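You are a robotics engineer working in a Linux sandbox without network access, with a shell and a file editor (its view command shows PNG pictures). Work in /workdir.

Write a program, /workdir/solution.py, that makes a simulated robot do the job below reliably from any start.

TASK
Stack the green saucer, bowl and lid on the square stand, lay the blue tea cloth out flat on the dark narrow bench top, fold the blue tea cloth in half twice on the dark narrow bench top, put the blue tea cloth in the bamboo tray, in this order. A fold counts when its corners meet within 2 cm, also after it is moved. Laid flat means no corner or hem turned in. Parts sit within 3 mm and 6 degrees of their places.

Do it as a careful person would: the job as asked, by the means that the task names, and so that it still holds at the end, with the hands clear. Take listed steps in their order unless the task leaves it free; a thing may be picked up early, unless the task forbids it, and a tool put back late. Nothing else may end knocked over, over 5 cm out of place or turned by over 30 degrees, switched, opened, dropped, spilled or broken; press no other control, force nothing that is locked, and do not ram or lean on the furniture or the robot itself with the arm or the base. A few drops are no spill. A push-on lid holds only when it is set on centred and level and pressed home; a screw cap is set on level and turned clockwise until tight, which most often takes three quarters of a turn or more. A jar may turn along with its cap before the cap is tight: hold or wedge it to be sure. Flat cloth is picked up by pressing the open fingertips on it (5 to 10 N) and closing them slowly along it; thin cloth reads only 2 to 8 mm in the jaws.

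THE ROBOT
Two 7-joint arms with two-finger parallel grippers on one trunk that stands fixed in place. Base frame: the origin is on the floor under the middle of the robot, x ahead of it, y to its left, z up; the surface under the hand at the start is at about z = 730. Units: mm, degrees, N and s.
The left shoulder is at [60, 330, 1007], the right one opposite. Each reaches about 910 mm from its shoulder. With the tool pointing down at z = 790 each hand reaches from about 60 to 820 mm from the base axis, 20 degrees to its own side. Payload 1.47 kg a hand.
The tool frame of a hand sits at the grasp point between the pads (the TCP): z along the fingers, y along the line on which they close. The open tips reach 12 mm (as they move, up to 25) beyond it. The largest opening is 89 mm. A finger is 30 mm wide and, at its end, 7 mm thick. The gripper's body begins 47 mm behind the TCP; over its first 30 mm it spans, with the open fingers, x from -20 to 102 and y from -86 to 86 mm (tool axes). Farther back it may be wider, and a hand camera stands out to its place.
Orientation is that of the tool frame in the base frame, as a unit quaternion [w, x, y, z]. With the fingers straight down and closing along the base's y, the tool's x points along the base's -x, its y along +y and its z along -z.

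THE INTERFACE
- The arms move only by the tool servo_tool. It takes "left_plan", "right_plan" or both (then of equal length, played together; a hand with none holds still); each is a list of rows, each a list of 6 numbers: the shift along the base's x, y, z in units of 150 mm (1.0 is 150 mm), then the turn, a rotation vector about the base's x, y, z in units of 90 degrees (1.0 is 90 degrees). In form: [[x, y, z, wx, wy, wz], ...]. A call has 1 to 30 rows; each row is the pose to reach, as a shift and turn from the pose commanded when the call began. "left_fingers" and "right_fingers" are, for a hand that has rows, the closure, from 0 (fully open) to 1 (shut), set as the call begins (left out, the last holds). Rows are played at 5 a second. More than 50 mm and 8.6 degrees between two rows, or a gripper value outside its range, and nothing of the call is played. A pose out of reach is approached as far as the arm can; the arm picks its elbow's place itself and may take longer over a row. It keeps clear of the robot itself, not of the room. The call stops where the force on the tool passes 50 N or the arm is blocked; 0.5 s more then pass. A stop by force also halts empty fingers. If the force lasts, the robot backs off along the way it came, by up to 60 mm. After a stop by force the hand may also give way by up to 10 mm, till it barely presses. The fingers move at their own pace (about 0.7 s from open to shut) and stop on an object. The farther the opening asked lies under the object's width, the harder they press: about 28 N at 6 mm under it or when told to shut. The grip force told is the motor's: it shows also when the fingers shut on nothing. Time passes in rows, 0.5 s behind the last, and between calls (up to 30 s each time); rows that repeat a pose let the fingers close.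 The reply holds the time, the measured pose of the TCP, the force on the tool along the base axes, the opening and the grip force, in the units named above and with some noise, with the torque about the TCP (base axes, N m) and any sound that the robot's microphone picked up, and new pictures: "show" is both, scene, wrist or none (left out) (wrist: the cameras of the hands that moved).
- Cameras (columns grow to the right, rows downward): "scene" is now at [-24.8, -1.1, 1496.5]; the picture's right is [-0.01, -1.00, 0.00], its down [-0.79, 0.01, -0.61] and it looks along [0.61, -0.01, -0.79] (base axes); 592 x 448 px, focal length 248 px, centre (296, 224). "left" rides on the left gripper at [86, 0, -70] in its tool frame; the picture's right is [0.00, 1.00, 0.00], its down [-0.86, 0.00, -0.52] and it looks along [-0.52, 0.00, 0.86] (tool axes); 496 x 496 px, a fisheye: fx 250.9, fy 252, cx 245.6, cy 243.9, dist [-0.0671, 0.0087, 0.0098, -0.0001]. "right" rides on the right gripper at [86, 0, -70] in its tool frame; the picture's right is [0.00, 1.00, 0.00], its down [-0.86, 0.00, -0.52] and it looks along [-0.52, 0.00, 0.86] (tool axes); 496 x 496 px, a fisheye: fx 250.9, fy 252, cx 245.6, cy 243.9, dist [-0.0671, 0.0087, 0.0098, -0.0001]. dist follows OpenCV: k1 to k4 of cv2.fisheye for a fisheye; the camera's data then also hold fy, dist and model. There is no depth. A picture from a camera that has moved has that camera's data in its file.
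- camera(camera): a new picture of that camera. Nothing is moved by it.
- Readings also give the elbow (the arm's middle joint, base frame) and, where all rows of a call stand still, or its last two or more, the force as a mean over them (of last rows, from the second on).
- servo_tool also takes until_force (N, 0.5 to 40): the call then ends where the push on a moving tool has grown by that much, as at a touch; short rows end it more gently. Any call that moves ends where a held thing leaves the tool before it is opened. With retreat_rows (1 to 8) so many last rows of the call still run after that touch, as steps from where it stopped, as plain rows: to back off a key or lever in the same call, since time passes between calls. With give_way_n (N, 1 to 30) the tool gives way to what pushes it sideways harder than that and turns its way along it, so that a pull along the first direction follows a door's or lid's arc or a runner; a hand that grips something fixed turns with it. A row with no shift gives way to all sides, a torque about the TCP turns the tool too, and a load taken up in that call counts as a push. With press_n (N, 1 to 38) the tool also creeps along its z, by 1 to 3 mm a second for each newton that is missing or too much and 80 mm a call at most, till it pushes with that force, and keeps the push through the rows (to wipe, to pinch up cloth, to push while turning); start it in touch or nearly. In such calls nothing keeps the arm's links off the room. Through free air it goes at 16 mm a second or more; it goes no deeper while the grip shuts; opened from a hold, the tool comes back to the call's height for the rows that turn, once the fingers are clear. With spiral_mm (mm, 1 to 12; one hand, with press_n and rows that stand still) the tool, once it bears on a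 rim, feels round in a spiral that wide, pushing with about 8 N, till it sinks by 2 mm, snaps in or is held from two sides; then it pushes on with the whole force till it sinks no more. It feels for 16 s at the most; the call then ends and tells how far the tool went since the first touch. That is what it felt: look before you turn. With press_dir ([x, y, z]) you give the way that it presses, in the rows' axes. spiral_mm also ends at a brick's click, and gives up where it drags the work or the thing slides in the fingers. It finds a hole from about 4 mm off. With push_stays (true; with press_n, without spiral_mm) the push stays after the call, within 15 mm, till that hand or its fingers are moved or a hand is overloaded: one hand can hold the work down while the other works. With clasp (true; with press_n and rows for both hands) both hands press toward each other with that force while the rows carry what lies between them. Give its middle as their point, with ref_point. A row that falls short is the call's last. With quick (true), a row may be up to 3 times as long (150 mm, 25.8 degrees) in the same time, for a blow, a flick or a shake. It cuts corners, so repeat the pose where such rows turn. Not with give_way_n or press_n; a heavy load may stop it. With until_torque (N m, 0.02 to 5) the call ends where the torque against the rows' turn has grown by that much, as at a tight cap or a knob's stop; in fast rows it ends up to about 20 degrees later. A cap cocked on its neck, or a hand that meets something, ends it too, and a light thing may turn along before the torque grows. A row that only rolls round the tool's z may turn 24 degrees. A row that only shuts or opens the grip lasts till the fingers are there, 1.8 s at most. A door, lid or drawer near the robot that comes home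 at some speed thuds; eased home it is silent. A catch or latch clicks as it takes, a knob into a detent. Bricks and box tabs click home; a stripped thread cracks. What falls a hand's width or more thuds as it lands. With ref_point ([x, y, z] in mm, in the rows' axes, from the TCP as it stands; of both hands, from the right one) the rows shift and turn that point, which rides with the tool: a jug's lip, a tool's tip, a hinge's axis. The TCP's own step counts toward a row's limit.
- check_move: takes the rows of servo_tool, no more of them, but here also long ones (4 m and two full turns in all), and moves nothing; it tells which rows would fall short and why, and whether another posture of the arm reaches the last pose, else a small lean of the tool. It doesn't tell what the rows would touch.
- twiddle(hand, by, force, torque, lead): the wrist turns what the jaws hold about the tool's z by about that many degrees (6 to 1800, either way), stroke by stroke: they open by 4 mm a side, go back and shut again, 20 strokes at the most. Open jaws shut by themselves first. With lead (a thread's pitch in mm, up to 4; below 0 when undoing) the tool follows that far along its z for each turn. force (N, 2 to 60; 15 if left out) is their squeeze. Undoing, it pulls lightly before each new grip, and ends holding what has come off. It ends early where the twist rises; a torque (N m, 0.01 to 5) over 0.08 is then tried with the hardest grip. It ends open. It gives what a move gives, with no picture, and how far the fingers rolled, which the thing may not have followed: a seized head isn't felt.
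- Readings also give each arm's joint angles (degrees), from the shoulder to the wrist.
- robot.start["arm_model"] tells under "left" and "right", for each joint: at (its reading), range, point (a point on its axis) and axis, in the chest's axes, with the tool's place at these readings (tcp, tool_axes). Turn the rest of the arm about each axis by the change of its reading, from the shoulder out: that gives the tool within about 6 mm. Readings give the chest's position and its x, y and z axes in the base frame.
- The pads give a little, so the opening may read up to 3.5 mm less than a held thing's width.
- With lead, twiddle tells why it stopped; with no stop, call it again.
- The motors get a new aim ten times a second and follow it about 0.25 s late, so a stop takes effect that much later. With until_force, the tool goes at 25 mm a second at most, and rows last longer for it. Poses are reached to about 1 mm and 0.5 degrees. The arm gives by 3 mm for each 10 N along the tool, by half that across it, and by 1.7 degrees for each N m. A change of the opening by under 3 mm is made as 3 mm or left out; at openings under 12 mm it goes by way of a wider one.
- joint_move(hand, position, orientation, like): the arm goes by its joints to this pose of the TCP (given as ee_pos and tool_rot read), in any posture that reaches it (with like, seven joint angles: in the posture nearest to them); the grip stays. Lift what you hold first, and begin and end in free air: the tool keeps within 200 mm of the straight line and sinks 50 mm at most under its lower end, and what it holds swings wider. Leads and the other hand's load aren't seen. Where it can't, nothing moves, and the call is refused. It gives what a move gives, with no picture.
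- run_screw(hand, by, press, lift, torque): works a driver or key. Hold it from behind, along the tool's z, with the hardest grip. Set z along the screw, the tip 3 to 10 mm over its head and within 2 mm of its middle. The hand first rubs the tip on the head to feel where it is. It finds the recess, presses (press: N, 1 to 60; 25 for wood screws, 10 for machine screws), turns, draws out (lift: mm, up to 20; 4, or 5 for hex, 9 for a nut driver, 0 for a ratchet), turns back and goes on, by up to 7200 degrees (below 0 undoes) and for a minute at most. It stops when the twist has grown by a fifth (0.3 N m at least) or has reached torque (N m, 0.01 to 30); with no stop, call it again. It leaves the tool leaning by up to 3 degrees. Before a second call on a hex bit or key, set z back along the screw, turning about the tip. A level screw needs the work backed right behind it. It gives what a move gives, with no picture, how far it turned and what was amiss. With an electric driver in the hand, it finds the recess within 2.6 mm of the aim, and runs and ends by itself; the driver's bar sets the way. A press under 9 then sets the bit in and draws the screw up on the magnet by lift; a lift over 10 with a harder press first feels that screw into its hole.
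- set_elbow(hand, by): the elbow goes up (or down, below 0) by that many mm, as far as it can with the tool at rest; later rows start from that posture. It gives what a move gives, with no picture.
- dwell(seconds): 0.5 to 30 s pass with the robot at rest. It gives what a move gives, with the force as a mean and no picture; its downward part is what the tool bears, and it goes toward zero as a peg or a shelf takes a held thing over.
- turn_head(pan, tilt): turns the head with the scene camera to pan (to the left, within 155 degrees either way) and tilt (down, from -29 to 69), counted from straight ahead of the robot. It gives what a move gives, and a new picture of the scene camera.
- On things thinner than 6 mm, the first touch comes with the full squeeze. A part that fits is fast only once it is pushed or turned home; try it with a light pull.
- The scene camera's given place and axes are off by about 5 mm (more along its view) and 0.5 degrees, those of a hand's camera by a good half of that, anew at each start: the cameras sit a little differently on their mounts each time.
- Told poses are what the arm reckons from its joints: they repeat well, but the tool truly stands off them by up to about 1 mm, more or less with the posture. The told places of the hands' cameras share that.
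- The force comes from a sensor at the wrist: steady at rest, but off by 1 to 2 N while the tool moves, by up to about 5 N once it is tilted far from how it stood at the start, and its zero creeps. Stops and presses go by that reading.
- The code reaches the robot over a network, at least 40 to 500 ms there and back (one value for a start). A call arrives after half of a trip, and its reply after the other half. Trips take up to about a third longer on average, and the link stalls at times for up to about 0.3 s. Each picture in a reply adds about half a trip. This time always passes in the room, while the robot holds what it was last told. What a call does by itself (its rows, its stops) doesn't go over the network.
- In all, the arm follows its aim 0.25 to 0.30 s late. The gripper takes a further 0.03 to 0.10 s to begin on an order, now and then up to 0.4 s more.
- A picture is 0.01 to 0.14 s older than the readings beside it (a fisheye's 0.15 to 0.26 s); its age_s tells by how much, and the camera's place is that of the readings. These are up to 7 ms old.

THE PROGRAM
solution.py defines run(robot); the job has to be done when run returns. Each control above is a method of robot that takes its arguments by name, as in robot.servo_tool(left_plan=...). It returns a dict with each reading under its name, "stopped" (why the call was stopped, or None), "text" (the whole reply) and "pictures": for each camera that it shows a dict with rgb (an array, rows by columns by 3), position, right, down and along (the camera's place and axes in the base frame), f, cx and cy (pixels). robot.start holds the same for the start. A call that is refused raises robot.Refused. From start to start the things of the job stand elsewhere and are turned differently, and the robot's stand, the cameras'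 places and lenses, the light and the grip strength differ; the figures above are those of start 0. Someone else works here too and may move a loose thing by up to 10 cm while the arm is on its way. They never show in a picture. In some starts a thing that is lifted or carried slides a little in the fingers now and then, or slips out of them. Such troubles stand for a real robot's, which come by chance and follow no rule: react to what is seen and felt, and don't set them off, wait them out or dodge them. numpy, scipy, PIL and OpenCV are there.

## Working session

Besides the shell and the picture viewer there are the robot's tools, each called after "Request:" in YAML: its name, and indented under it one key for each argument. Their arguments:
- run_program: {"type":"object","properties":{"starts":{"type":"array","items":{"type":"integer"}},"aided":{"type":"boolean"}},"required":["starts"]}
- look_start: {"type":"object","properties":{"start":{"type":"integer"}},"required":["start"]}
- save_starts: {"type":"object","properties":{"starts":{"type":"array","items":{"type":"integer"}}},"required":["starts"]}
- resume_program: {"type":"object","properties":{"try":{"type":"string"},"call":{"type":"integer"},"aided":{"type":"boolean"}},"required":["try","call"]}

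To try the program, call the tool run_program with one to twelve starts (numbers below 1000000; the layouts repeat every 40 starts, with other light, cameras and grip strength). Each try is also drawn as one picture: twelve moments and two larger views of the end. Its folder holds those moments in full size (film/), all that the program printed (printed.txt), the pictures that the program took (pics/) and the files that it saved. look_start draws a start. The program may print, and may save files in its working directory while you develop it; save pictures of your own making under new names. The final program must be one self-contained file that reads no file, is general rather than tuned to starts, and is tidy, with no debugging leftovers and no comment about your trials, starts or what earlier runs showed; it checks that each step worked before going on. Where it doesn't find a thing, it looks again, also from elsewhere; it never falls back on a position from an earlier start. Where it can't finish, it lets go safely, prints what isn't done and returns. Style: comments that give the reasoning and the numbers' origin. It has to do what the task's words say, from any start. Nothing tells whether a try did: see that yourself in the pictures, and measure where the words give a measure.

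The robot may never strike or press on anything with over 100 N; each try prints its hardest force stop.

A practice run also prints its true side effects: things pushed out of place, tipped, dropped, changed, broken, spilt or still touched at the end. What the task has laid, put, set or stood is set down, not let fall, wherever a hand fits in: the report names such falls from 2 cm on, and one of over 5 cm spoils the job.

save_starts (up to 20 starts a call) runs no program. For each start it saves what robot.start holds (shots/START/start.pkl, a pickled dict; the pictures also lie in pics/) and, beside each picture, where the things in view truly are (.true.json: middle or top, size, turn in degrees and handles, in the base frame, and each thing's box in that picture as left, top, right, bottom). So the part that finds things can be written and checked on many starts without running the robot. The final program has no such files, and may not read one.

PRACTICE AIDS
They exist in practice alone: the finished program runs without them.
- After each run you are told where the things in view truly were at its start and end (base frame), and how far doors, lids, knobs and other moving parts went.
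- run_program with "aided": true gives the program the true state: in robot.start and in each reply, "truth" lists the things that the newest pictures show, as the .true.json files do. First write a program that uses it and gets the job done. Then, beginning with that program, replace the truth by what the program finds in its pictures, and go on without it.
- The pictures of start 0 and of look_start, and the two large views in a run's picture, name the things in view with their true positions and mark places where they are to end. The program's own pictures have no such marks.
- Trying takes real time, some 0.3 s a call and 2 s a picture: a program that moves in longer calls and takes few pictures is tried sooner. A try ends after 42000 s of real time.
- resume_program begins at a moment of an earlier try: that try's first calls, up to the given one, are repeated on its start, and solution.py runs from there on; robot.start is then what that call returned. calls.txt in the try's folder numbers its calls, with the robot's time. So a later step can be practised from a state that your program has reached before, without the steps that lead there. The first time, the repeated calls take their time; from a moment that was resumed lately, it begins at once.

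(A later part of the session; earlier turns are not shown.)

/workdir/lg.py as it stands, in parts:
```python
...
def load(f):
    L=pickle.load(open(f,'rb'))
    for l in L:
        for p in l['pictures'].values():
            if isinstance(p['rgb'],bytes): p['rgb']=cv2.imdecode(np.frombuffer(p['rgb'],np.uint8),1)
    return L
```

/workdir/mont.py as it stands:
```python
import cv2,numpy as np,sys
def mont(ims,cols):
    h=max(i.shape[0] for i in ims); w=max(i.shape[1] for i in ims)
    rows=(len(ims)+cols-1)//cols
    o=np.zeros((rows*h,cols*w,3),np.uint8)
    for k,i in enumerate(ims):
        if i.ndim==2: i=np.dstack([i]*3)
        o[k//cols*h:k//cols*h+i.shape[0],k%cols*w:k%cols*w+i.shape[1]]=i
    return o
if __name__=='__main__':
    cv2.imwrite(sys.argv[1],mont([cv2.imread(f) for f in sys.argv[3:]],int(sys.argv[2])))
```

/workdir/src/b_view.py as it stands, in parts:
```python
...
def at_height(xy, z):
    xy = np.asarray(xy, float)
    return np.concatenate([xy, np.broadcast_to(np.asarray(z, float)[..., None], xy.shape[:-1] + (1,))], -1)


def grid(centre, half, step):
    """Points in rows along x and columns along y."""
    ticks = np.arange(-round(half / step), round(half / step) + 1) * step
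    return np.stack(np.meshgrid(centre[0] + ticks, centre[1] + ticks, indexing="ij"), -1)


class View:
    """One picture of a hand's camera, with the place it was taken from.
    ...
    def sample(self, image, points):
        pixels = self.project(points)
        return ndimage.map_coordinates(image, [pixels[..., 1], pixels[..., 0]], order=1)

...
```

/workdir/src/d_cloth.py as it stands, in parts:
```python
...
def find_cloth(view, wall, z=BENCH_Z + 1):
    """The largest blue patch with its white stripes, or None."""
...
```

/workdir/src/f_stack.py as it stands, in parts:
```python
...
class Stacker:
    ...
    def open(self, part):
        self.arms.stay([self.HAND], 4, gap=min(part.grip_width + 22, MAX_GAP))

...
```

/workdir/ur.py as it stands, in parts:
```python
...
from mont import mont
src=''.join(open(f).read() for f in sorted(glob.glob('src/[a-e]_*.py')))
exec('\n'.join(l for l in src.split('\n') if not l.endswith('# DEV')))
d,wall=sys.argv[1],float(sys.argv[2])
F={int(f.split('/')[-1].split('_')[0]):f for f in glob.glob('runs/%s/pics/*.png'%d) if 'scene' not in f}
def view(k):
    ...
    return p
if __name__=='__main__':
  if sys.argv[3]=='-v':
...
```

Request:
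run_program:
  starts: [4003,4004,4006,4008,4009,4010,4011,4012,4013,4014,4015,4023]

```text
start 4003: the program ran to its end; ended at 524 s after 269 calls; force stops 0; side effects: none; picture: runs/088_start4003/film.png
truly, at the start (base frame, mm): square brewing stand middle [500.0, 214.0, 737.0], turned 87.0 degrees; green saucer middle [555.0, 359.0, 739.0], turned -66.0 degrees; brewing bowl middle [322.0, 198.0, 753.0], turned 87.0 degrees; brewing bowl lid middle [343.0, 411.0, 743.0], turned 29.0 degrees; blue tea cloth middle [510.0, 43.0, 748.0], its own corners [[496.0, -15.0, 731.0], [488.0, 99.0, 731.0], [565.0, 134.0, 731.0], [536.0, -85.0, 731.0]], 32% lying open; dark narrow bench top top [424.0, -265.0, 730.0], turned -90.0 degrees; cloth tray top [400.0, -255.0, 735.0], turned -90.0 degrees; bamboo tray middle [400.0, -255.0, 739.0], turned -90.0 degrees; finished pagoda lantern middle [578.0, -530.0, 869.0], turned -90.0 degrees; large lantern roof middle [435.0, -500.0, 753.0], turned -90.0 degrees; upper lantern storey middle [310.0, -455.0, 750.0], turned -90.0 degrees
truly, at the end (base frame, mm): square brewing stand middle [500.0, 214.0, 737.0], turned 87.0 degrees; green saucer middle [500.0, 214.0, 748.0], turned -7.0 degrees; brewing bowl middle [500.0, 214.0, 767.0], turned 87.0 degrees; brewing bowl lid middle [500.0, 214.0, 797.0], turned 31.0 degrees; blue tea cloth middle [401.0, -254.0, 738.0], its own corners [[464.0, -186.0, 738.0], [464.0, -189.0, 737.0], [465.0, -188.0, 736.0], [454.0, -179.0, 738.0]], 27% lying open; dark narrow bench top top [424.0, -265.0, 730.0], turned -90.0 degrees; cloth tray top [400.0, -255.0, 735.0], turned -90.0 degrees; upper lantern storey middle [310.0, -455.0, 750.0], turned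 -90.0 degrees; large lantern roof middle [435.0, -500.0, 753.0], turned -90.0 degrees; finished pagoda lantern middle [578.0, -530.0, 869.0], turned -90.0 degrees; bamboo tray middle [400.0, -255.0, 739.0], turned -90.0 degrees; lantern floor middle [310.0, -555.0, 745.0], turned -90.0 degrees; lotus bud middle [327.0, 713.0, 796.0], turned -90.0 degrees; lantern plinth middle [440.0, -680.0, 748.0], turned -90.0 degrees; frog finial middle [300.0, -670.0, 746.0], turned -90.0 degrees; small pink petal middle [258.0, 731.0, 769.0], turned 0.0 degrees
The job is done.

start 4004: the program ran to its end; ended at 674 s after 279 calls; force stops 0; side effects: none; picture: runs/088_start4004/film.png
truly, at the start (base frame, mm): square brewing stand middle [576.0, 269.0, 737.0], turned 6.0 degrees; green saucer middle [664.0, 407.0, 739.0], turned 100.0 degrees; brewing bowl middle [414.0, 398.0, 753.0], turned -11.0 degrees; brewing bowl lid middle [348.0, 291.0, 743.0], turned 38.0 degrees; blue tea cloth middle [550.0, 13.0, 746.0], its own corners [[522.0, -42.0, 731.0], [506.0, 75.0, 732.0], [651.0, 80.0, 731.0], [545.0, -110.0, 731.0]], 32% lying open; dark narrow bench top top [524.0, -265.0, 730.0], turned -90.0 degrees; cloth tray top [500.0, -255.0, 735.0], turned -90.0 degrees; bamboo tray middle [500.0, -255.0, 739.0], turned -90.0 degrees; lotus bud middle [427.0, 712.0, 796.0], turned -90.0 degrees; upper lantern storey middle [410.0, -455.0, 750.0], turned -90.0 degrees; small pink petal middle [358.0, 731.0, 769.0], turned 0.0 degrees; small pink petal middle [288.0, 697.0, 769.0], turned 0.0 degrees; brass incense cup middle [503.0, 770.0, 739.0], turned -90.0 degrees
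truly, at the end (base frame, mm): square brewing stand middle [576.0, 269.0, 737.0], turned 6.0 degrees; green saucer middle [576.0, 269.0, 748.0], turned -162.0 degrees; brewing bowl middle [576.0, 269.0, 767.0], turned -11.0 degrees; brewing bowl lid middle [575.0, 269.0, 797.0], turned 36.0 degrees; blue tea cloth middle [502.0, -259.0, 738.0], its own corners [[570.0, -193.0, 737.0], [564.0, -194.0, 736.0], [563.0, -191.0, 749.0], [560.0, -199.0, 746.0]], 25% lying open; dark narrow bench top top [524.0, -265.0, 730.0], turned -90.0 degrees; cloth tray top [500.0, -255.0, 735.0], turned -90.0 degrees; upper lantern storey middle [410.0, -455.0, 750.0], turned -90.0 degrees; bamboo tray middle [500.0, -255.0, 739.0], turned -90.0 degrees; lantern floor middle [410.0, -555.0, 745.0], turned -90.0 degrees; large lantern roof middle [535.0, -500.0, 753.0], turned -90.0 degrees; finished pagoda lantern middle [677.0, -530.0, 869.0], turned -90.0 degrees; lotus bud middle [427.0, 712.0, 796.0], turned -90.0 degrees; frog finial middle [400.0, -670.0, 746.0], turned -90.0 degrees; small pink petal middle [288.0, 697.0, 769.0], turned 0.0 degrees; lantern plinth middle [539.0, -680.0, 748.0], turned -90.0 degrees
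The job is done.

start 4006: the program ran to its end; ended at 1013 s after 459 calls; force stops 0; side effects: none; picture: runs/088_start4006/film.png
truly, at the start (base frame, mm): square brewing stand middle [621.0, 270.0, 737.0], turned 74.0 degrees; green saucer middle [609.0, 428.0, 739.0], turned 171.0 degrees; brewing bowl middle [466.0, 370.0, 753.0], turned -72.0 degrees; brewing bowl lid middle [477.0, 158.0, 743.0], turned -143.0 degrees; blue tea cloth middle [649.0, 62.0, 751.0], its own corners [[614.0, 23.0, 731.0], [609.0, 139.0, 731.0], [636.0, 106.0, 773.0], [679.0, -36.0, 731.0]], 25% lying open; dark narrow bench top top [624.0, -265.0, 730.0], turned -90.0 degrees; cloth tray top [600.0, -255.0, 735.0], turned -90.0 degrees; bamboo tray middle [600.0, -255.0, 739.0], turned -90.0 degrees
truly, at the end (base frame, mm): square brewing stand middle [621.0, 270.0, 737.0], turned 74.0 degrees; green saucer middle [620.0, 270.0, 748.0], turned 167.0 degrees; brewing bowl middle [620.0, 270.0, 767.0], turned -67.0 degrees; brewing bowl lid middle [620.0, 270.0, 797.0], turned -143.0 degrees; blue tea cloth middle [601.0, -267.0, 738.0], its own corners [[667.0, -203.0, 738.0], [668.0, -203.0, 737.0], [667.0, -203.0, 736.0], [655.0, -205.0, 753.0]], 27% lying open; dark narrow bench top top [624.0, -265.0, 730.0], turned -90.0 degrees; cloth tray top [600.0, -255.0, 735.0], turned -90.0 degrees; upper lantern storey middle [510.0, -455.0, 750.0], turned -90.0 degrees; lantern floor middle [510.0, -555.0, 745.0], turned -90.0 degrees; bamboo tray middle [600.0, -255.0, 739.0], turned -90.0 degrees; large lantern roof middle [635.0, -500.0, 753.0], turned -90.0 degrees; small pink petal middle [388.0, 697.0, 769.0], turned 0.0 degrees;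 lotus bud middle [527.0, 713.0, 796.0], turned -90.0 degrees; frog finial middle [500.0, -670.0, 746.0], turned -90.0 degrees; small pink petal middle [458.0, 731.0, 769.0], turned 0.0 degrees; finished pagoda lantern middle [778.0, -530.0, 869.0], turned -90.0 degrees
The job is done.

start 4008: the program ran to its end; ended at 995 s after 493 calls; force stops 0; side effects: none; picture: runs/088_start4008/film.png
truly, at the start (base frame, mm): square brewing stand middle [477.0, 239.0, 737.0], turned 65.0 degrees; green saucer middle [620.0, 374.0, 739.0], turned 11.0 degrees; brewing bowl middle [379.0, 416.0, 753.0], turned -63.0 degrees; brewing bowl lid middle [335.0, 225.0, 743.0], turned -44.0 degrees; blue tea cloth middle [535.0, -14.0, 750.0], its own corners [[518.0, -64.0, 735.0], [502.0, 53.0, 732.0], [539.0, 30.0, 781.0], [559.0, -119.0, 731.0]], 24% lying open; dark narrow bench top top [524.0, -265.0, 730.0], turned -90.0 degrees; cloth tray top [500.0, -255.0, 735.0], turned -90.0 degrees; bamboo tray middle [500.0, -255.0, 739.0], turned -90.0 degrees; upper lantern storey middle [410.0, -455.0, 750.0], turned -90.0 degrees
truly, at the end (base frame, mm): square brewing stand middle [477.0, 239.0, 737.0], turned 65.0 degrees; green saucer middle [476.0, 239.0, 748.0], turned 11.0 degrees; brewing bowl middle [476.0, 239.0, 767.0], turned -63.0 degrees; brewing bowl lid middle [476.0, 239.0, 797.0], turned -44.0 degrees; blue tea cloth middle [502.0, -262.0, 738.0], its own corners [[562.0, -193.0, 739.0], [568.0, -194.0, 738.0], [570.0, -197.0, 736.0], [564.0, -197.0, 736.0]], 27% lying open; dark narrow bench top top [524.0, -265.0, 730.0], turned -90.0 degrees; cloth tray top [500.0, -255.0, 735.0], turned -90.0 degrees; upper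 lantern storey middle [410.0, -455.0, 750.0], turned -90.0 degrees; bamboo tray middle [500.0, -255.0, 739.0], turned -90.0 degrees; lantern floor middle [410.0, -555.0, 745.0], turned -90.0 degrees; large lantern roof middle [535.0, -500.0, 753.0], turned -90.0 degrees; finished pagoda lantern middle [678.0, -530.0, 869.0], turned -90.0 degrees; lotus bud middle [427.0, 713.0, 796.0], turned -90.0 degrees; frog finial middle [400.0, -670.0, 746.0], turned -90.0 degrees; small pink petal middle [288.0, 697.0, 769.0], turned 0.0 degrees; lantern plinth middle [540.0, -680.0, 748.0], turned -90.0 degrees
The folds are not neat; laying the cloth flat again.
The job is done.

start 4009: the program ran to its end; ended at 652 s after 291 calls; force stops 0; side effects: none; picture: runs/088_start4009/film.png
truly, at the start (base frame, mm): square brewing stand middle [678.0, 211.0, 737.0], turned 95.0 degrees; green saucer middle [724.0, 373.0, 739.0], turned -124.0 degrees; brewing bowl middle [523.0, 362.0, 753.0], turned 172.0 degrees; brewing bowl lid middle [522.0, 214.0, 743.0], turned 133.0 degrees; blue tea cloth middle [675.0, 5.0, 747.0], its own corners [[670.0, -41.0, 731.0], [666.0, 62.0, 731.0], [746.0, 94.0, 731.0], [693.0, -123.0, 731.0]], 31% lying open; dark narrow bench top top [624.0, -265.0, 730.0], turned -90.0 degrees; cloth tray top [600.0, -255.0, 735.0], turned -90.0 degrees; bamboo tray middle [600.0, -255.0, 739.0], turned -90.0 degrees
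truly, at the end (base frame, mm): square brewing stand middle [678.0, 211.0, 737.0], turned 95.0 degrees; green saucer middle [679.0, 211.0, 748.0], turned -124.0 degrees; brewing bowl middle [679.0, 212.0, 767.0], turned 172.0 degrees; brewing bowl lid middle [679.0, 212.0, 797.0], turned 133.0 degrees; blue tea cloth middle [605.0, -259.0, 738.0], its own corners [[675.0, -195.0, 736.0], [670.0, -196.0, 736.0], [662.0, -191.0, 738.0], [670.0, -193.0, 738.0]], 26% lying open; dark narrow bench top top [624.0, -265.0, 730.0], turned -90.0 degrees; cloth tray top [600.0, -255.0, 735.0], turned -90.0 degrees; upper lantern storey middle [510.0, -455.0, 750.0], turned -90.0 degrees; lantern floor middle [510.0, -555.0, 745.0], turned -90.0 degrees; bamboo tray middle [600.0, -255.0, 739.0], turned -90.0 degrees; large lantern roof middle [635.0, -500.0, 753.0], turned -90.0 degrees; small pink petal middle [388.0, 697.0, 769.0], turned 0.0 degrees; lotus bud middle [527.0, 712.0, 796.0], turned -90.0 degrees; frog finial middle [500.0, -670.0, 746.0], turned -90.0 degrees; small pink petal middle [458.0, 731.0, 769.0], turned 0.0 degrees; finished pagoda lantern middle [777.0, -530.0, 869.0], turned -90.0 degrees
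The job is done.

start 4010: the program ran to its end; ended at 614 s after 297 calls; force stops 0; side effects: none; picture: runs/088_start4010/film.png
truly, at the start (base frame, mm): square brewing stand middle [607.0, 269.0, 737.0], turned 23.0 degrees; green saucer middle [586.0, 449.0, 739.0], turned -70.0 degrees; brewing bowl middle [383.0, 388.0, 753.0], turned 5.0 degrees; brewing bowl lid middle [444.0, 268.0, 743.0], turned -145.0 degrees; blue tea cloth middle [504.0, 2.0, 746.0], its own corners [[521.0, -26.0, 731.0], [468.0, 58.0, 731.0], [574.0, 94.0, 731.0], [561.0, -114.0, 731.0]], 32% lying open; dark narrow bench top top [524.0, -265.0, 730.0], turned -90.0 degrees; cloth tray top [500.0, -255.0, 735.0], turned -90.0 degrees; bamboo tray middle [500.0, -255.0, 739.0], turned -90.0 degrees; upper lantern storey middle [410.0, -455.0, 750.0], turned -90.0 degrees
truly, at the end (base frame, mm): square brewing stand middle [607.0, 269.0, 737.0], turned 23.0 degrees; green saucer middle [607.0, 271.0, 748.0], turned -69.0 degrees; brewing bowl middle [607.0, 270.0, 767.0], turned -3.0 degrees; brewing bowl lid middle [606.0, 269.0, 797.0], turned -145.0 degrees; blue tea cloth middle [503.0, -256.0, 738.0], its own corners [[574.0, -194.0, 737.0], [565.0, -194.0, 736.0], [566.0, -190.0, 739.0], [569.0, -194.0, 739.0]], 26% lying open; dark narrow bench top top [524.0, -265.0, 730.0], turned -90.0 degrees; cloth tray top [500.0, -255.0, 735.0], turned -90.0 degrees; upper lantern storey middle [410.0, -455.0, 750.0], turned -90.0 degrees; bamboo tray middle [500.0, -255.0, 739.0], turned -90.0 degrees; lantern floor middle [410.0, -555.0, 745.0], turned -90.0 degrees; large lantern roof middle [535.0, -500.0, 753.0], turned -90.0 degrees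; finished pagoda lantern middle [677.0, -530.0, 869.0], turned -90.0 degrees; lotus bud middle [427.0, 712.0, 796.0], turned -90.0 degrees; frog finial middle [400.0, -670.0, 746.0], turned -90.0 degrees; small pink petal middle [288.0, 697.0, 769.0], turned 0.0 degrees; lantern plinth middle [539.0, -680.0, 748.0], turned -90.0 degrees
The job is done.

start 4011: the program ran to its end; ended at 791 s after 373 calls; force stops 0; side effects: none; picture: runs/088_start4011/film.png
truly, at the start (base frame, mm): square brewing stand middle [723.0, 255.0, 737.0], turned 80.0 degrees; green saucer middle [719.0, 441.0, 739.0], turned 27.0 degrees; brewing bowl middle [514.0, 250.0, 753.0], turned 79.0 degrees; brewing bowl lid middle [472.0, 349.0, 743.0], turned 113.0 degrees; blue tea cloth middle [715.0, -17.0, 747.0], its own corners [[718.0, -65.0, 731.0], [691.0, 45.0, 731.0], [784.0, 66.0, 731.0], [745.0, -142.0, 731.0]], 30% lying open; dark narrow bench top top [624.0, -265.0, 730.0], turned -90.0 degrees; cloth tray top [600.0, -255.0, 735.0], turned -90.0 degrees; bamboo tray middle [600.0, -255.0, 739.0], turned -90.0 degrees; upper lantern storey middle [510.0, -455.0, 750.0], turned -90.0 degrees
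truly, at the end (base frame, mm): square brewing stand middle [723.0, 255.0, 737.0], turned 80.0 degrees; green saucer middle [723.0, 255.0, 748.0], turned 27.0 degrees; brewing bowl middle [724.0, 255.0, 767.0], turned 79.0 degrees; brewing bowl lid middle [723.0, 255.0, 797.0], turned 113.0 degrees; blue tea cloth middle [597.0, -257.0, 738.0], its own corners [[669.0, -192.0, 736.0], [646.0, -187.0, 741.0], [651.0, -187.0, 741.0], [670.0, -194.0, 736.0]], 27% lying open; dark narrow bench top top [624.0, -265.0, 730.0], turned -90.0 degrees; cloth tray top [600.0, -255.0, 735.0], turned -90.0 degrees; upper lantern storey middle [510.0, -455.0, 750.0], turned -90.0 degrees; lantern floor middle [510.0, -555.0, 745.0], turned -90.0 degrees; bamboo tray middle [600.0, -255.0, 739.0], turned -90.0 degrees; large lantern roof middle [635.0, -500.0, 753.0], turned -90.0 degrees; small pink petal middle [388.0, 697.0, 769.0], turned 0.0 degrees; lotus bud middle [527.0, 713.0, 796.0], turned -90.0 degrees; frog finial middle [500.0, -670.0, 746.0], turned -90.0 degrees; small pink petal middle [458.0, 731.0, 769.0], turned 0.0 degrees; finished pagoda lantern middle [778.0, -530.0, 869.0], turned -90.0 degrees
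The job is done.

start 4012: the program ran to its end; ended at 982 s after 443 calls; force stops 0; side effects: none; picture: runs/088_start4012/film.png
truly, at the start (base frame, mm): square brewing stand middle [628.0, 218.0, 737.0], turned 102.0 degrees; green saucer middle [614.0, 388.0, 739.0], turned 115.0 degrees; brewing bowl middle [482.0, 377.0, 753.0], turned 146.0 degrees; brewing bowl lid middle [466.0, 239.0, 743.0], turned 166.0 degrees; blue tea cloth middle [634.0, 11.0, 747.0], its own corners [[591.0, -41.0, 731.0], [603.0, 75.0, 731.0], [698.0, -14.0, 760.0], [655.0, -121.0, 731.0]], 31% lying open; dark narrow bench top top [624.0, -265.0, 730.0], turned -90.0 degrees; cloth tray top [600.0, -255.0, 735.0], turned -90.0 degrees; bamboo tray middle [600.0, -255.0, 739.0], turned -90.0 degrees; upper lantern storey middle [510.0, -455.0, 750.0], turned -90.0 degrees; large lantern roof middle [635.0, -500.0, 753.0], turned -90.0 degrees; finished pagoda lantern middle [778.0, -530.0, 869.0], turned -90.0 degrees; lantern floor middle [510.0, -555.0, 745.0], turned -90.0 degrees
truly, at the end (base frame, mm): square brewing stand middle [628.0, 218.0, 737.0], turned 102.0 degrees; green saucer middle [628.0, 217.0, 748.0], turned 116.0 degrees; brewing bowl middle [628.0, 218.0, 767.0], turned 146.0 degrees; brewing bowl lid middle [627.0, 218.0, 797.0], turned 166.0 degrees; blue tea cloth middle [603.0, -259.0, 738.0], its own corners [[666.0, -195.0, 736.0], [659.0, -185.0, 739.0], [665.0, -189.0, 739.0], [670.0, -194.0, 736.0]], 27% lying open; dark narrow bench top top [624.0, -265.0, 730.0], turned -90.0 degrees; cloth tray top [600.0, -255.0, 735.0], turned -90.0 degrees; upper lantern storey middle [510.0, -455.0, 750.0], turned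 -90.0 degrees; lantern floor middle [510.0, -555.0, 745.0], turned -90.0 degrees; bamboo tray middle [600.0, -255.0, 739.0], turned -90.0 degrees; large lantern roof middle [635.0, -500.0, 753.0], turned -90.0 degrees; small pink petal middle [388.0, 697.0, 769.0], turned 0.0 degrees; lotus bud middle [527.0, 713.0, 796.0], turned -90.0 degrees; frog finial middle [500.0, -670.0, 746.0], turned -90.0 degrees; small pink petal middle [458.0, 731.0, 769.0], turned 0.0 degrees; finished pagoda lantern middle [778.0, -530.0, 869.0], turned -90.0 degrees
The job is done.

start 4013: the program ran to its end; ended at 845 s after 332 calls; force stops 0; side effects: none; picture: runs/088_start4013/film.png
truly, at the start (base frame, mm): square brewing stand middle [632.0, 311.0, 737.0], turned -100.0 degrees; green saucer middle [603.0, 483.0, 739.0], turned 120.0 degrees; brewing bowl middle [442.0, 470.0, 753.0], turned -38.0 degrees; brewing bowl lid middle [484.0, 253.0, 743.0], turned 69.0 degrees; blue tea cloth middle [723.0, 98.0, 748.0], its own corners [[703.0, 48.0, 736.0], [690.0, 166.0, 732.0], [806.0, 177.0, 731.0], [748.0, -9.0, 731.0]], 31% lying open; dark narrow bench top top [624.0, -165.0, 730.0], turned -90.0 degrees; cloth tray top [600.0, -155.0, 735.0], turned -90.0 degrees; bamboo tray middle [600.0, -155.0, 739.0], turned -90.0 degrees; upper lantern storey middle [510.0, -355.0, 750.0], turned -90.0 degrees
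truly, at the end (base frame, mm): square brewing stand middle [632.0, 311.0, 737.0], turned -100.0 degrees; green saucer middle [631.0, 310.0, 748.0], turned 120.0 degrees; brewing bowl middle [632.0, 310.0, 767.0], turned -38.0 degrees; brewing bowl lid middle [632.0, 310.0, 797.0], turned 73.0 degrees; blue tea cloth middle [603.0, -157.0, 738.0], its own corners [[672.0, -94.0, 737.0], [664.0, -95.0, 736.0], [665.0, -85.0, 737.0], [672.0, -93.0, 737.0]], 26% lying open; dark narrow bench top top [624.0, -165.0, 730.0], turned -90.0 degrees; cloth tray top [600.0, -155.0, 735.0], turned -90.0 degrees; upper lantern storey middle [510.0, -355.0, 750.0], turned -90.0 degrees; lantern floor middle [510.0, -455.0, 745.0], turned -90.0 degrees; frog finial middle [500.0, -570.0, 746.0], turned -90.0 degrees; large lantern roof middle [635.0, -400.0, 753.0], turned -90.0 degrees; bamboo tray middle [600.0, -155.0, 739.0], turned -90.0 degrees; lantern plinth middle [639.0, -580.0, 748.0], turned -90.0 degrees; finished pagoda lantern middle [777.0, -430.0, 869.0], turned -90.0 degrees; red candle middle [510.0, -690.0, 742.0], turned -90.0 degrees
Spreading the cloth: the fingers caught nothing; looking again.
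The job is done.

start 4014: the program ran to its end; ended at 499 s after 273 calls; force stops 0; side effects: none; picture: runs/088_start4014/film.png
truly, at the start (base frame, mm): square brewing stand middle [450.0, 235.0, 737.0], turned 70.0 degrees; green saucer middle [540.0, 384.0, 739.0], turned -53.0 degrees; brewing bowl middle [341.0, 385.0, 753.0], turned 80.0 degrees; brewing bowl lid middle [280.0, 249.0, 743.0], turned 8.0 degrees; blue tea cloth middle [492.0, 17.0, 746.0], its own corners [[465.0, -48.0, 731.0], [453.0, 80.0, 732.0], [569.0, 110.0, 737.0], [497.0, -109.0, 731.0]], 34% lying open; dark narrow bench top top [424.0, -265.0, 730.0], turned -90.0 degrees; cloth tray top [400.0, -255.0, 735.0], turned -90.0 degrees; bamboo tray middle [400.0, -255.0, 739.0], turned -90.0 degrees; upper lantern storey middle [310.0, -455.0, 750.0], turned -90.0 degrees
truly, at the end (base frame, mm): square brewing stand middle [450.0, 235.0, 737.0], turned 70.0 degrees; green saucer middle [449.0, 235.0, 748.0], turned -13.0 degrees; brewing bowl middle [450.0, 235.0, 767.0], turned 80.0 degrees; brewing bowl lid middle [450.0, 236.0, 797.0], turned 8.0 degrees; blue tea cloth middle [404.0, -255.0, 738.0], its own corners [[473.0, -191.0, 737.0], [465.0, -191.0, 736.0], [460.0, -188.0, 738.0], [470.0, -190.0, 738.0]], 27% lying open; dark narrow bench top top [424.0, -265.0, 730.0], turned -90.0 degrees; cloth tray top [400.0, -255.0, 735.0], turned -90.0 degrees; upper lantern storey middle [310.0, -455.0, 750.0], turned -90.0 degrees; large lantern roof middle [435.0, -500.0, 753.0], turned -90.0 degrees; finished pagoda lantern middle [578.0, -530.0, 869.0], turned -90.0 degrees; bamboo tray middle [400.0, -255.0, 739.0], turned -90.0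 degrees; lantern floor middle [310.0, -555.0, 745.0], turned -90.0 degrees; lotus bud middle [327.0, 713.0, 796.0], turned -90.0 degrees; lantern plinth middle [440.0, -680.0, 748.0], turned -90.0 degrees; frog finial middle [300.0, -670.0, 746.0], turned -90.0 degrees; small pink petal middle [258.0, 731.0, 769.0], turned 0.0 degrees
The job is done.

start 4015: the program ran to its end; ended at 1155 s after 520 calls; force stops 0; side effects: none; picture: runs/088_start4015/film.png
truly, at the start (base frame, mm): square brewing stand middle [668.0, 264.0, 737.0], turned 115.0 degrees; green saucer middle [585.0, 410.0, 739.0], turned 95.0 degrees; brewing bowl middle [476.0, 384.0, 753.0], turned -146.0 degrees; brewing bowl lid middle [521.0, 192.0, 743.0], turned -59.0 degrees; blue tea cloth middle [637.0, 70.0, 746.0], its own corners [[643.0, 26.0, 731.0], [615.0, 132.0, 731.0], [674.0, 167.0, 731.0], [681.0, -58.0, 731.0]], 32% lying open; dark narrow bench top top [624.0, -265.0, 730.0], turned -90.0 degrees; cloth tray top [600.0, -255.0, 735.0], turned -90.0 degrees; bamboo tray middle [600.0, -255.0, 739.0], turned -90.0 degrees; upper lantern storey middle [510.0, -455.0, 750.0], turned -90.0 degrees
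truly, at the end (base frame, mm): square brewing stand middle [668.0, 264.0, 737.0], turned 115.0 degrees; green saucer middle [668.0, 264.0, 748.0], turned 36.0 degrees; brewing bowl middle [668.0, 263.0, 767.0], turned -145.0 degrees; brewing bowl lid middle [669.0, 262.0, 797.0], turned -59.0 degrees; blue tea cloth middle [602.0, -258.0, 738.0], its own corners [[662.0, -194.0, 737.0], [658.0, -187.0, 747.0], [665.0, -190.0, 748.0], [667.0, -196.0, 747.0]], 28% lying open; dark narrow bench top top [624.0, -265.0, 730.0], turned -90.0 degrees; cloth tray top [600.0, -255.0, 735.0], turned -90.0 degrees; upper lantern storey middle [510.0, -455.0, 750.0], turned -90.0 degrees; lantern floor middle [510.0, -555.0, 745.0], turned -90.0 degrees; bamboo tray middle [600.0, -255.0, 739.0], turned -90.0 degrees; large lantern roof middle [635.0, -500.0, 753.0], turned -90.0 degrees; small pink petal middle [388.0, 697.0, 769.0], turned 0.0 degrees; lotus bud middle [527.0, 713.0, 796.0], turned -90.0 degrees; frog finial middle [500.0, -670.0, 746.0], turned -90.0 degrees; small pink petal middle [458.0, 731.0, 769.0], turned 0.0 degrees; finished pagoda lantern middle [778.0, -530.0, 869.0], turned -90.0 degrees
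Spreading the cloth: stopped in row 4 (right hand): the held thing left the tool; the commanded pose is now the measured one; looking again.
Spreading the cloth: the fingers caught nothing; looking again.
Spreading the cloth: the fingers caught nothing; looking again.
Spreading the cloth: the fingers caught nothing; looking again.
The job is done.

start 4023: the program ran to its end; ended at 551 s after 254 calls; force stops 0; side effects: none; picture: runs/088_start4023/film.png
truly, at the start (base frame, mm): square brewing stand middle [571.0, 311.0, 737.0], turned -22.0 degrees; green saucer middle [596.0, 453.0, 739.0], turned -87.0 degrees; brewing bowl middle [400.0, 429.0, 753.0], turned 126.0 degrees; brewing bowl lid middle [412.0, 142.0, 743.0], turned 9.0 degrees; blue tea cloth middle [559.0, 63.0, 747.0], its own corners [[561.0, 25.0, 731.0], [548.0, 119.0, 731.0], [627.0, 149.0, 731.0], [569.0, -74.0, 731.0]], 34% lying open; dark narrow bench top top [524.0, -215.0, 730.0], turned -90.0 degrees; cloth tray top [500.0, -205.0, 735.0], turned -90.0 degrees; bamboo tray middle [500.0, -205.0, 739.0], turned -90.0 degrees
truly, at the end (base frame, mm): square brewing stand middle [571.0, 311.0, 737.0], turned -22.0 degrees; green saucer middle [571.0, 311.0, 748.0], turned -87.0 degrees; brewing bowl middle [570.0, 312.0, 767.0], turned 126.0 degrees; brewing bowl lid middle [571.0, 311.0, 797.0], turned 11.0 degrees; blue tea cloth middle [502.0, -207.0, 738.0], its own corners [[569.0, -141.0, 737.0], [566.0, -142.0, 736.0], [565.0, -141.0, 736.0], [563.0, -137.0, 738.0]], 26% lying open; dark narrow bench top top [524.0, -215.0, 730.0], turned -90.0 degrees; cloth tray top [500.0, -205.0, 735.0], turned -90.0 degrees; upper lantern storey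 middle [410.0, -405.0, 750.0], turned -90.0 degrees; lantern floor middle [410.0, -505.0, 745.0], turned -90.0 degrees; large lantern roof middle [535.0, -450.0, 753.0], turned -90.0 degrees; bamboo tray middle [500.0, -205.0, 739.0], turned -90.0 degrees; finished pagoda lantern middle [677.0, -480.0, 869.0], turned -90.0 degrees; frog finial middle [400.0, -620.0, 746.0], turned -90.0 degrees; lantern plinth middle [539.0, -630.0, 748.0], turned -90.0 degrees; lotus bud middle [427.0, 762.0, 796.0], turned -90.0 degrees; red candle middle [410.0, -740.0, 742.0], turned -90.0 degrees
The job is done.
```

```bash
cd /workdir && python3 ur.py 088_start4011 847 0 999 right | tail -22; python3 ur.py 088_start4006 847 0 999 right | tail -16; python3 ur.py 088_start4008 747 0 999 right | tail -32
```

```text
7 r [753. -96.] d 101 45 w 63 74 dd 12 dent 9.9 yaw -17  
319 r [512.   8.] d 145 141 w 281 280 dd 2 dent 5.0 yaw 1 H 
329 r [532.   1.] d 264 263 w 144 140 dd 0 dent 2.9 yaw -0 H 
353 r [600.  -2.] d 149 153 w 145 143 dd 3 dent 6.9 yaw 1 PQ 
366 r [465.  -0.] d 122 128 w 149 149 dd 0 dent 4.6 yaw 1 P 
379 r [463.   0.] d 121 124 w 149 150 dd 2 dent 4.6 yaw -0 P 
382 r [461. -49.] d 77 145 w 57 41 dd 33 dent 17.7 yaw 2  
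409 r [ 598. -262.] d 154 147 w 148 144 dd 7 dent 8.2 yaw 0 PQ 
413 r [ 599. -258.] d 153 147 w 146 144 dd 1 dent 8.6 yaw 2 PQ 
0 r [623.  47.] d 131 243 w 11 201 dd 98 dent 36.2 yaw -38  
412 r [516.  16.] d 142 140 w 280 273 dd 3 dent 4.9 yaw 1 H 
421 r [532.   8.] d 264 261 w 142 137 dd 6 dent 3.8 yaw -2 H 
445 r [595.   5.] d 141 142 w 145 138 dd 1 dent 3.3 yaw -3 PQ 
448 r [590. -54.] d 150 125 w 24 29 dd 16 dent 8.6 yaw -1  
458 r [465.   7.] d 120 127 w 141 138 dd 2 dent 3.0 yaw 2 P 
470 r [463.   9.] d 121 123 w 140 138 dd 0 dent 2.7 yaw 0 P 
501 r [ 600. -270.] d 138 138 w 142 143 dd 3 dent 5.9 yaw -0 PQ 
504 r [ 595. -273.] d 138 138 w 143 140 dd 1 dent 4.5 yaw 0 PQ 
0 r [555. -28.] d 174 170 w 108 155 dd 8 dent 23.1 yaw -40  
7 r [568. -88.] d 127 63 w 54 56 dd 9 dent 6.9 yaw 11  
246 r [416.  -5.] d 142 135 w 283 273 dd 3 dent 7.1 yaw 1 H 
257 r [434.  -7.] d 266 266 w 141 136 dd 2 dent 6.5 yaw -0 H 
282 r [495.  -8.] d 145 146 w 146 142 dd 0 dent 5.0 yaw 1 PQ 
285 r [495. -62.] d 147 136 w 37 34 dd 7 dent 4.6 yaw -0  
295 r [365.  -9.] d 122 129 w 145 142 dd 3 dent 3.2 yaw 2 P 
298 r [363. -59.] d 98 143 w 44 51 dd 4 dent 11.3 yaw 7  
308 r [363.  -8.] d 122 123 w 145 142 dd 0 dent 2.9 yaw 0 P 
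311 r [361. -58.] d 99 135 w 47 49 dd 16 dent 9.9 yaw 6  
339 r [ 497. -259.] d 145 141 w 148 158 dd 5 dent 18.2 yaw 2  
342 r [ 496. -265.] d 145 142 w 145 158 dd 2 dent 19.1 yaw 3  
346 r [ 497. -259.] d 145 141 w 147 158 dd 6 dent 18.2 yaw 2  
447 r [415.   0.] d 143 138 w 282 278 dd 2 dent 4.8 yaw 0 H 
458 r [436. -18.] d 275 251 w 143 138 dd 12 dent 4.8 yaw -8 H 
466 r [436. -17.] d 270 264 w 142 138 dd 2 dent 4.5 yaw -1 H 
490 r [496. -16.] d 143 144 w 145 139 dd 5 dent 3.8 yaw -2 PQ 
493 r [496. -66.] d 142 143 w 43 45 dd 2 dent 4.3 yaw -1  
504 r [364. -10.] d 119 127 w 143 142 dd 5 dent 2.6 yaw 3 P 
507 r [362. -61.] d 98 139 w 49 51 dd 14 dent 11.5 yaw 4  
534 r [ 499. -262.] d 144 141 w 143 147 dd 1 dent 4.8 yaw 1 PQ 
537 r [ 498. -269.] d 144 141 w 142 146 dd 6 dent 4.8 yaw 2 PQ 
```

```bash
cd /workdir && cat > uw.py <<'E'
# uw.py cols size run:wall:k ...
import sys,cv2,glob,json,numpy as np
from mont import mont
src=''.join(open(f).read() for f in sorted(glob.glob('src/[a-e]_*.py')))
exec('\n'.join(l for l in src.split('\n') if not l.endswith('# DEV')))
def view(d,k):
    f=[f for f in glob.glob('runs/%s/pics/*.png'%d) if 'scene' not in f and int(f.split('/')[-1].split('_')[0])==k][0]
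    p=json.load(open(f[:-3]+'json')); p['rgb']=cv2.imread(f)[...,::-1]
    return p
if __name__=='__main__':
    cols,size=map(int,sys.argv[1:3]); ims=[]
    for a in sys.argv[3:]:
        d,wall,ks=a.split(':'); d=d.replace('_','_start')
        for k in map(int,ks.split(',')):
            v=View(view(d,k)); c=find_cloth(v,float(wall),734); half=np.ptp(c.outline,axis=0).max()/2+15
            G=grid(c.middle,half,2*half/size)[::-1,::-1]
            im=np.dstack([v.sample(v.rgb[...,i],at_height(G,c.z)) for i in (2,1,0)]).clip(0,255).astype(np.uint8)[:size,:size].copy()
            cv2.putText(im,'%s %d'%(d[-4:],k),(4,14),0,.45,(0,255,255),1); ims.append(im)
    cv2.imwrite('v/a.png',mont(ims,cols))
E
python3 uw.py 4 300 088_4011:847:329,353,379,409 088_4006:847:421,445,470,501
for s in 4003:647 4004:747 4009:847 4010:747 4012:847 4013:847 4014:647 4015:847 4023:747; do echo $s; python3 ur.py 088_start${s%:*} ${s#*:} 150 999 right | grep -E 'Q|H'; done; echo 2009;  python3 ur.py 087_start2009 847 150 2999 right | grep -E 'P'; tail -3 runs/087_start2009/printed.txt
```

```text
4003:647
210 r [315.  -7.] d 140 140 w 279 271 dd 2 dent 4.1 yaw -0 H 
220 r [333. -16.] d 265 265 w 141 138 dd 2 dent 3.0 yaw 0 H 
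250 r [402. -14.] d 141 143 w 145 137 dd 3 dent 4.2 yaw 1 PQ 
300 r [ 398. -256.] d 139 139 w 142 147 dd 1 dent 6.8 yaw 4 PQ 
303 r [ 397. -256.] d 139 138 w 138 146 dd 7 dent 8.5 yaw 6 PQ 
4004:747
219 r [414.  26.] d 140 141 w 280 277 dd 5 dent 4.2 yaw 1 H 
229 r [432.  18.] d 263 261 w 141 139 dd 3 dent 2.4 yaw -1 H 
254 r [494.  16.] d 145 146 w 143 139 dd 2 dent 3.4 yaw -1 PQ 
311 r [ 500. -255.] d 144 139 w 141 147 dd 5 dent 7.0 yaw 1 PQ 
314 r [ 499. -267.] d 143 139 w 142 143 dd 6 dent 6.3 yaw 1 PQ 
4009:847
238 r [521.  -4.] d 139 139 w 282 275 dd 2 dent 5.1 yaw -0 H 
248 r [537. -15.] d 275 258 w 141 138 dd 12 dent 3.3 yaw -6 H 
256 r [535. -13.] d 269 265 w 140 138 dd 2 dent 3.9 yaw -1 H 
281 r [596. -19.] d 144 147 w 143 137 dd 0 dent 3.1 yaw -1 PQ 
326 r [ 605. -256.] d 143 140 w 144 146 dd 3 dent 7.8 yaw -0 PQ 
329 r [ 604. -267.] d 143 140 w 141 145 dd 8 dent 7.1 yaw 1 PQ 
4010:747
250 r [417.  14.] d 140 140 w 282 277 dd 3 dent 7.4 yaw -0 H 
261 r [434.  10.] d 266 266 w 140 140 dd 3 dent 6.1 yaw -1 H 
286 r [499.   7.] d 140 143 w 143 138 dd 1 dent 3.7 yaw 1 PQ 
330 r [ 502. -258.] d 143 142 w 142 147 dd 1 dent 8.7 yaw -1 PQ 
333 r [ 499. -257.] d 143 142 w 141 146 dd 2 dent 8.0 yaw -1 PQ 
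4012:847
388 r [515. -11.] d 141 140 w 275 273 dd 1 dent 6.7 yaw -0 H 
397 r [533. -19.] d 267 254 w 141 137 dd 0 dent 3.8 yaw -3 H 
406 r [534. -19.] d 269 258 w 140 137 dd 4 dent 4.2 yaw -1 H 
430 r [596. -22.] d 141 144 w 144 140 dd 0 dent 5.2 yaw 0 PQ 
485 r [ 601. -262.] d 142 139 w 142 146 dd 1 dent 6.8 yaw 2 PQ 
489 r [ 600. -260.] d 142 138 w 140 144 dd 4 dent 6.7 yaw 3 PQ 
4013:847
270 r [517.  92.] d 139 137 w 280 278 dd 4 dent 3.9 yaw 1 H 
288 r [535.  75.] d 272 250 w 141 137 dd 10 dent 7.3 yaw -2 H 
313 r [594.  75.] d 139 145 w 143 137 dd 1 dent 4.7 yaw -3 PQ 
369 r [ 602. -158.] d 144 143 w 141 149 dd 1 dent 8.8 yaw 1 PQ 
372 r [ 602. -158.] d 144 143 w 140 148 dd 4 dent 7.4 yaw 2 PQ 
4014:647
199 r [314.  -6.] d 141 142 w 286 278 dd 4 dent 7.3 yaw 0 H 
210 r [334. -14.] d 266 263 w 141 140 dd 4 dent 5.2 yaw -1 H 
221 r [334. -15.] d 267 265 w 142 140 dd 2 dent 5.2 yaw -1 H 
251 r [398. -17.] d 145 148 w 144 141 dd 1 dent 3.5 yaw 1 PQ 
302 r [ 400. -261.] d 147 141 w 143 143 dd 1 dent 5.5 yaw -1 PQ 
305 r [ 404. -256.] d 147 141 w 143 142 dd 2 dent 5.0 yaw -0 PQ 
4015:847
468 r [517.  14.] d 142 142 w 281 279 dd 0 dent 5.9 yaw 0 H 
478 r [535.  -1.] d 273 253 w 143 139 dd 7 dent 4.7 yaw -6 H 
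486 r [535.   0.] d 271 263 w 142 139 dd 1 dent 4.6 yaw -1 H 
510 r [596.  -0.] d 140 142 w 144 142 dd 3 dent 3.4 yaw -1 PQ 
564 r [ 602. -256.] d 146 142 w 143 154 dd 3 dent 10.4 yaw 3 PQ 
568 r [ 600. -263.] d 146 142 w 141 150 dd 1 dent 7.7 yaw 3 PQ 
4023:747
191 r [420.  60.] d 145 145 w 287 281 dd 0 dent 5.6 yaw -0 H 
201 r [437.  51.] d 274 269 w 145 144 dd 2 dent 3.3 yaw -0 H 
227 r [498.  50.] d 146 147 w 148 144 dd 2 dent 3.7 yaw -0 PQ 
284 r [ 502. -210.] d 146 144 w 146 149 dd 2 dent 6.2 yaw 2 PQ 
287 r [ 496. -210.] d 145 144 w 145 147 dd 5 dent 5.3 yaw 3 PQ 
2009
282 r [603. -18.] d 142 149 w 146 142 dd 0 dent 3.6 yaw 5 PQ 
295 r [465. -18.] d 112 131 w 142 148 dd 12 dent 3.0 yaw 8 P 
849 r [604. -18.] d 140 153 w 144 141 dd 3 dent 4.0 yaw 3 PQ 
1465 r [597. -15.] d 142 149 w 146 143 dd 3 dent 4.9 yaw 5 PQ 
1478 r [465. -17.] d 112 131 w 143 149 dd 12 dent 5.9 yaw 8 P 
1893 r [604. -16.] d 142 151 w 145 143 dd 1 dent 5.7 yaw 3 PQ 
The folds are not neat; laying the cloth flat again.
Stopping: the cloth's folds did not come out neat.
Not done: fold the cloth twice; put the cloth in the tray.
```

View /workdir/v/a.png

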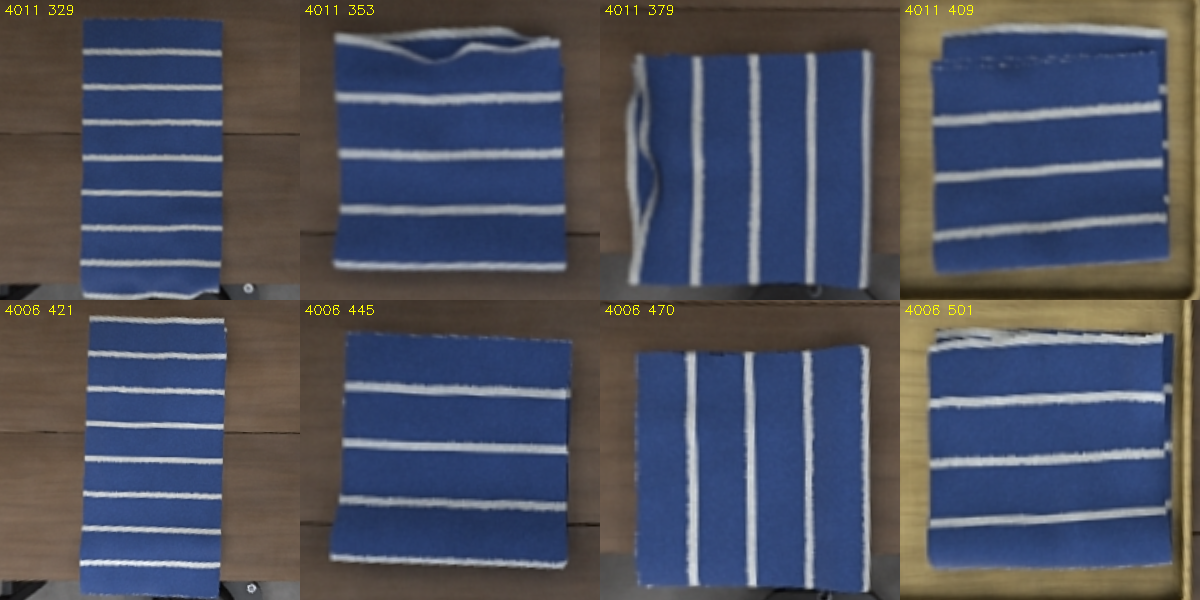

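```bash
cd /workdir && ls runs/087_start2009; python3 - <<'E'
import pickle,numpy as np
R=pickle.load(open('sc.pkl','rb'))
print('bench')
for r in sorted([r for r in R if r[2]<734],key=lambda r:r[6]): print(r[0][:3],r[0][9:],r[1],'sp %.0f'%r[3],np.round(r[5:11]))
print('tray')
for r in sorted([r for r in R if r[2]>734 and r[13]<-130],key=lambda r:r[3]): print(r[0][:3],r[0][9:],r[1],'sp %.0f'%r[3],np.round(r[5:11]))
E
```

```text
calls.txt
film
film.png
pics
printed.txt
solution.py
bench
085 290 231 sp 16 [145. 139. 144. 140.   1.   5.]
085 285 191 sp 10 [141. 140. 145. 141.   2.   5.]
081 81 241 sp 13 [146. 141. 148. 143.   1.   4.]
085 280 232 sp 5 [145. 141. 146. 139.   1.   4.]
081 15 248 sp 10 [146. 142. 150. 141.   5.   3.]
086 372 198 sp 4 [142. 142. 144. 140.   1.   3.]
085 244 230 sp 96 [144. 142. 143. 142.   1.   4.]
085 284 212 sp 6 [147. 143. 145. 143.   5.   4.]
081 16 368 sp 11 [145. 143. 146. 143.   2.   5.]
085 240 457 sp 4 [142. 143. 146. 140.   2.   4.]
082 26 228 sp 9 [142. 143. 142. 143.   7.   4.]
081 13 186 sp 10 [144. 143. 147. 142.   3.   4.]
085 289 226 sp 6 [147. 143. 145. 143.   6.   4.]
081 18 198 sp 15 [143. 143. 150. 139.   8.   4.]
086 322 191 sp 5 [143. 144. 146. 140.   0.   3.]
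081 19 209 sp 8 [144. 144. 147. 141.   4.   3.]
082 35 211 sp 17 [149. 144. 147. 139.   1.   5.]
086 335 392 sp 9 [145. 144. 148. 141.   1.   4.]
086 333 219 sp 5 [143. 144. 147. 139.   2.   4.]
081 22 214 sp 22 [146. 144. 143. 144.   4.   5.]
081 6 280 sp 10 [147. 144. 148. 142.   2.   4.]
086 323 209 sp 6 [142. 144. 145. 142.   4.   4.]
086 374 217 sp 3 [142. 144. 148. 139.   1.   4.]
082 23 212 sp 6 [143. 144. 148. 140.   3.   4.]
086 326 356 sp 28 [142. 145. 147. 139.   0.   5.]
086 321 264 sp 11 [142. 145. 147. 138.   3.   4.]
085 240 218 sp 8 [142. 145. 148. 143.   1.   5.]
086 367 217 sp 8 [142. 145. 143. 143.   9.   5.]
086 364 199 sp 11 [144. 145. 146. 139.   1.   5.]
086 368 242 sp 11 [141. 146. 144. 140.   1.   4.]
082 29 206 sp 16 [145. 146. 149. 142.   7.   4.]
082 33 212 sp 13 [143. 146. 150. 140.   3.   6.]
085 251 231 sp 9 [143. 146. 144. 141.   3.   5.]
081 20 194 sp 11 [143. 147. 150. 141.   1.   5.]
081 83 238 sp 10 [142. 147. 150. 142.   3.   5.]
082 24 214 sp 6 [146. 147. 147. 139.   1.   4.]
086 395 244 sp 16 [141. 147. 144. 141.   1.   4.]
082 27 190 sp 12 [145. 147. 151. 142.   4.   5.]
085 250 224 sp 16 [144. 147. 147. 139.   5.   5.]
085 245 268 sp 8 [141. 147. 144. 140.   0.   4.]
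082 25 200 sp 12 [144. 147. 148. 143.   6.   6.]
082 31 268 sp 11 [148. 147. 142. 147.   3.   6.]
081 40 230 sp 12 [147. 148. 148. 140.   3.   5.]
082 94 229 sp 14 [146. 148. 145. 140.   3.   4.]
081 94 220 sp 14 [146. 148. 146. 142.   3.   4.]
085 291 239 sp 13 [151. 148. 147. 142.   1.   5.]
082 34 229 sp 9 [146. 148. 146. 140.   3.   4.]
085 249 512 sp 9 [142. 149. 146. 140.   1.   5.]
080 43 206 sp 22 [147. 149. 145. 141.   6.   4.]
082 26 489 sp 8 [144. 150. 146. 142.   5.   4.]
080 41 200 sp 38 [154. 153. 145. 141.   0.   4.]
085 249 229 sp 32 [138. 157. 149. 143.   1.  10.]
tray
081 20 243 sp 7 [139. 139. 144. 141.   2.   4.]
081 19 259 sp 7 [140. 139. 143. 138.   4.   3.]
081 83 293 sp 7 [141. 141. 146. 139.   4.   4.]
081 40 279 sp 7 [144. 139. 142. 139.   3.   5.]
082 33 277 sp 7 [140. 136. 144. 142.   1.   5.]
082 23 277 sp 8 [144. 139. 143. 143.   0.   5.]
085 285 250 sp 8 [142. 146. 143. 143.   3.   5.]
086 374 275 sp 8 [140. 141. 144. 144.   7.   5.]
081 13 235 sp 8 [142. 139. 142. 140.   0.   3.]
082 27 255 sp 8 [140. 140. 141. 144.   3.   4.]
086 372 251 sp 8 [141. 140. 141. 146.   0.   5.]
086 322 244 sp 9 [144. 140. 142. 144.   1.   5.]
085 240 510 sp 9 [142. 142. 143. 149.   4.   8.]
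085 250 277 sp 10 [142. 143. 140. 147.   5.   9.]
081 6 329 sp 10 [147. 139. 143. 141.   0.   3.]
082 24 279 sp 10 [140. 139. 143. 140.   0.   5.]
082 31 333 sp 11 [143. 137. 142. 140.   3.   6.]
085 251 284 sp 11 [141. 141. 142. 147.   0.   6.]
085 245 322 sp 11 [143. 142. 141. 147.   1.   7.]
085 244 283 sp 11 [142. 140. 142. 145.   3.   6.]
081 18 247 sp 11 [139. 140. 144. 139.   6.   4.]
081 15 297 sp 11 [138. 142. 142. 145.   4.   6.]
082 34 296 sp 11 [142. 138. 145. 140.   0.   7.]
086 395 297 sp 11 [145. 142. 143. 147.   0.   8.]
085 284 270 sp 12 [142. 146. 139. 141.   3.   6.]
085 290 289 sp 12 [142. 140. 147. 140.   5.   5.]
086 368 296 sp 12 [147. 140. 140. 146.   1.   6.]
086 323 268 sp 12 [144. 140. 144. 146.   6.   9.]
086 335 445 sp 12 [143. 138. 145. 143.   1.   6.]
081 81 296 sp 12 [144. 135. 143. 140.   2.   3.]
085 249 565 sp 13 [141. 143. 140. 148.   1.   7.]
081 16 417 sp 13 [144. 137. 142. 140.   2.   6.]
082 25 265 sp 13 [142. 138. 141. 144.   2.   5.]
085 289 278 sp 13 [143. 147. 142. 142.   2.   6.]
086 333 272 sp 14 [141. 142. 143. 151.   7.  10.]
086 326 409 sp 14 [143. 143. 140. 149.   2.   7.]
082 29 271 sp 14 [143. 138. 144. 144.   1.   6.]
085 240 271 sp 14 [144. 141. 142. 154.   4.  11.]
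086 364 253 sp 15 [142. 141. 140. 148.   5.   7.]
086 321 322 sp 15 [139. 139. 143. 142.   2.   4.]
085 280 286 sp 15 [142. 149. 141. 142.   2.   8.]
081 22 264 sp 15 [142. 139. 141. 143.   4.   4.]
086 367 270 sp 15 [144. 141. 141. 152.   4.   9.]
082 94 302 sp 16 [142. 138. 144. 145.   8.   5.]
085 291 291 sp 18 [142. 149. 146. 142.   1.  12.]
080 43 275 sp 28 [148. 145. 134. 137.   7.   7.]
081 94 274 sp 61 [145. 141. 144. 135.   1.   4.]
```

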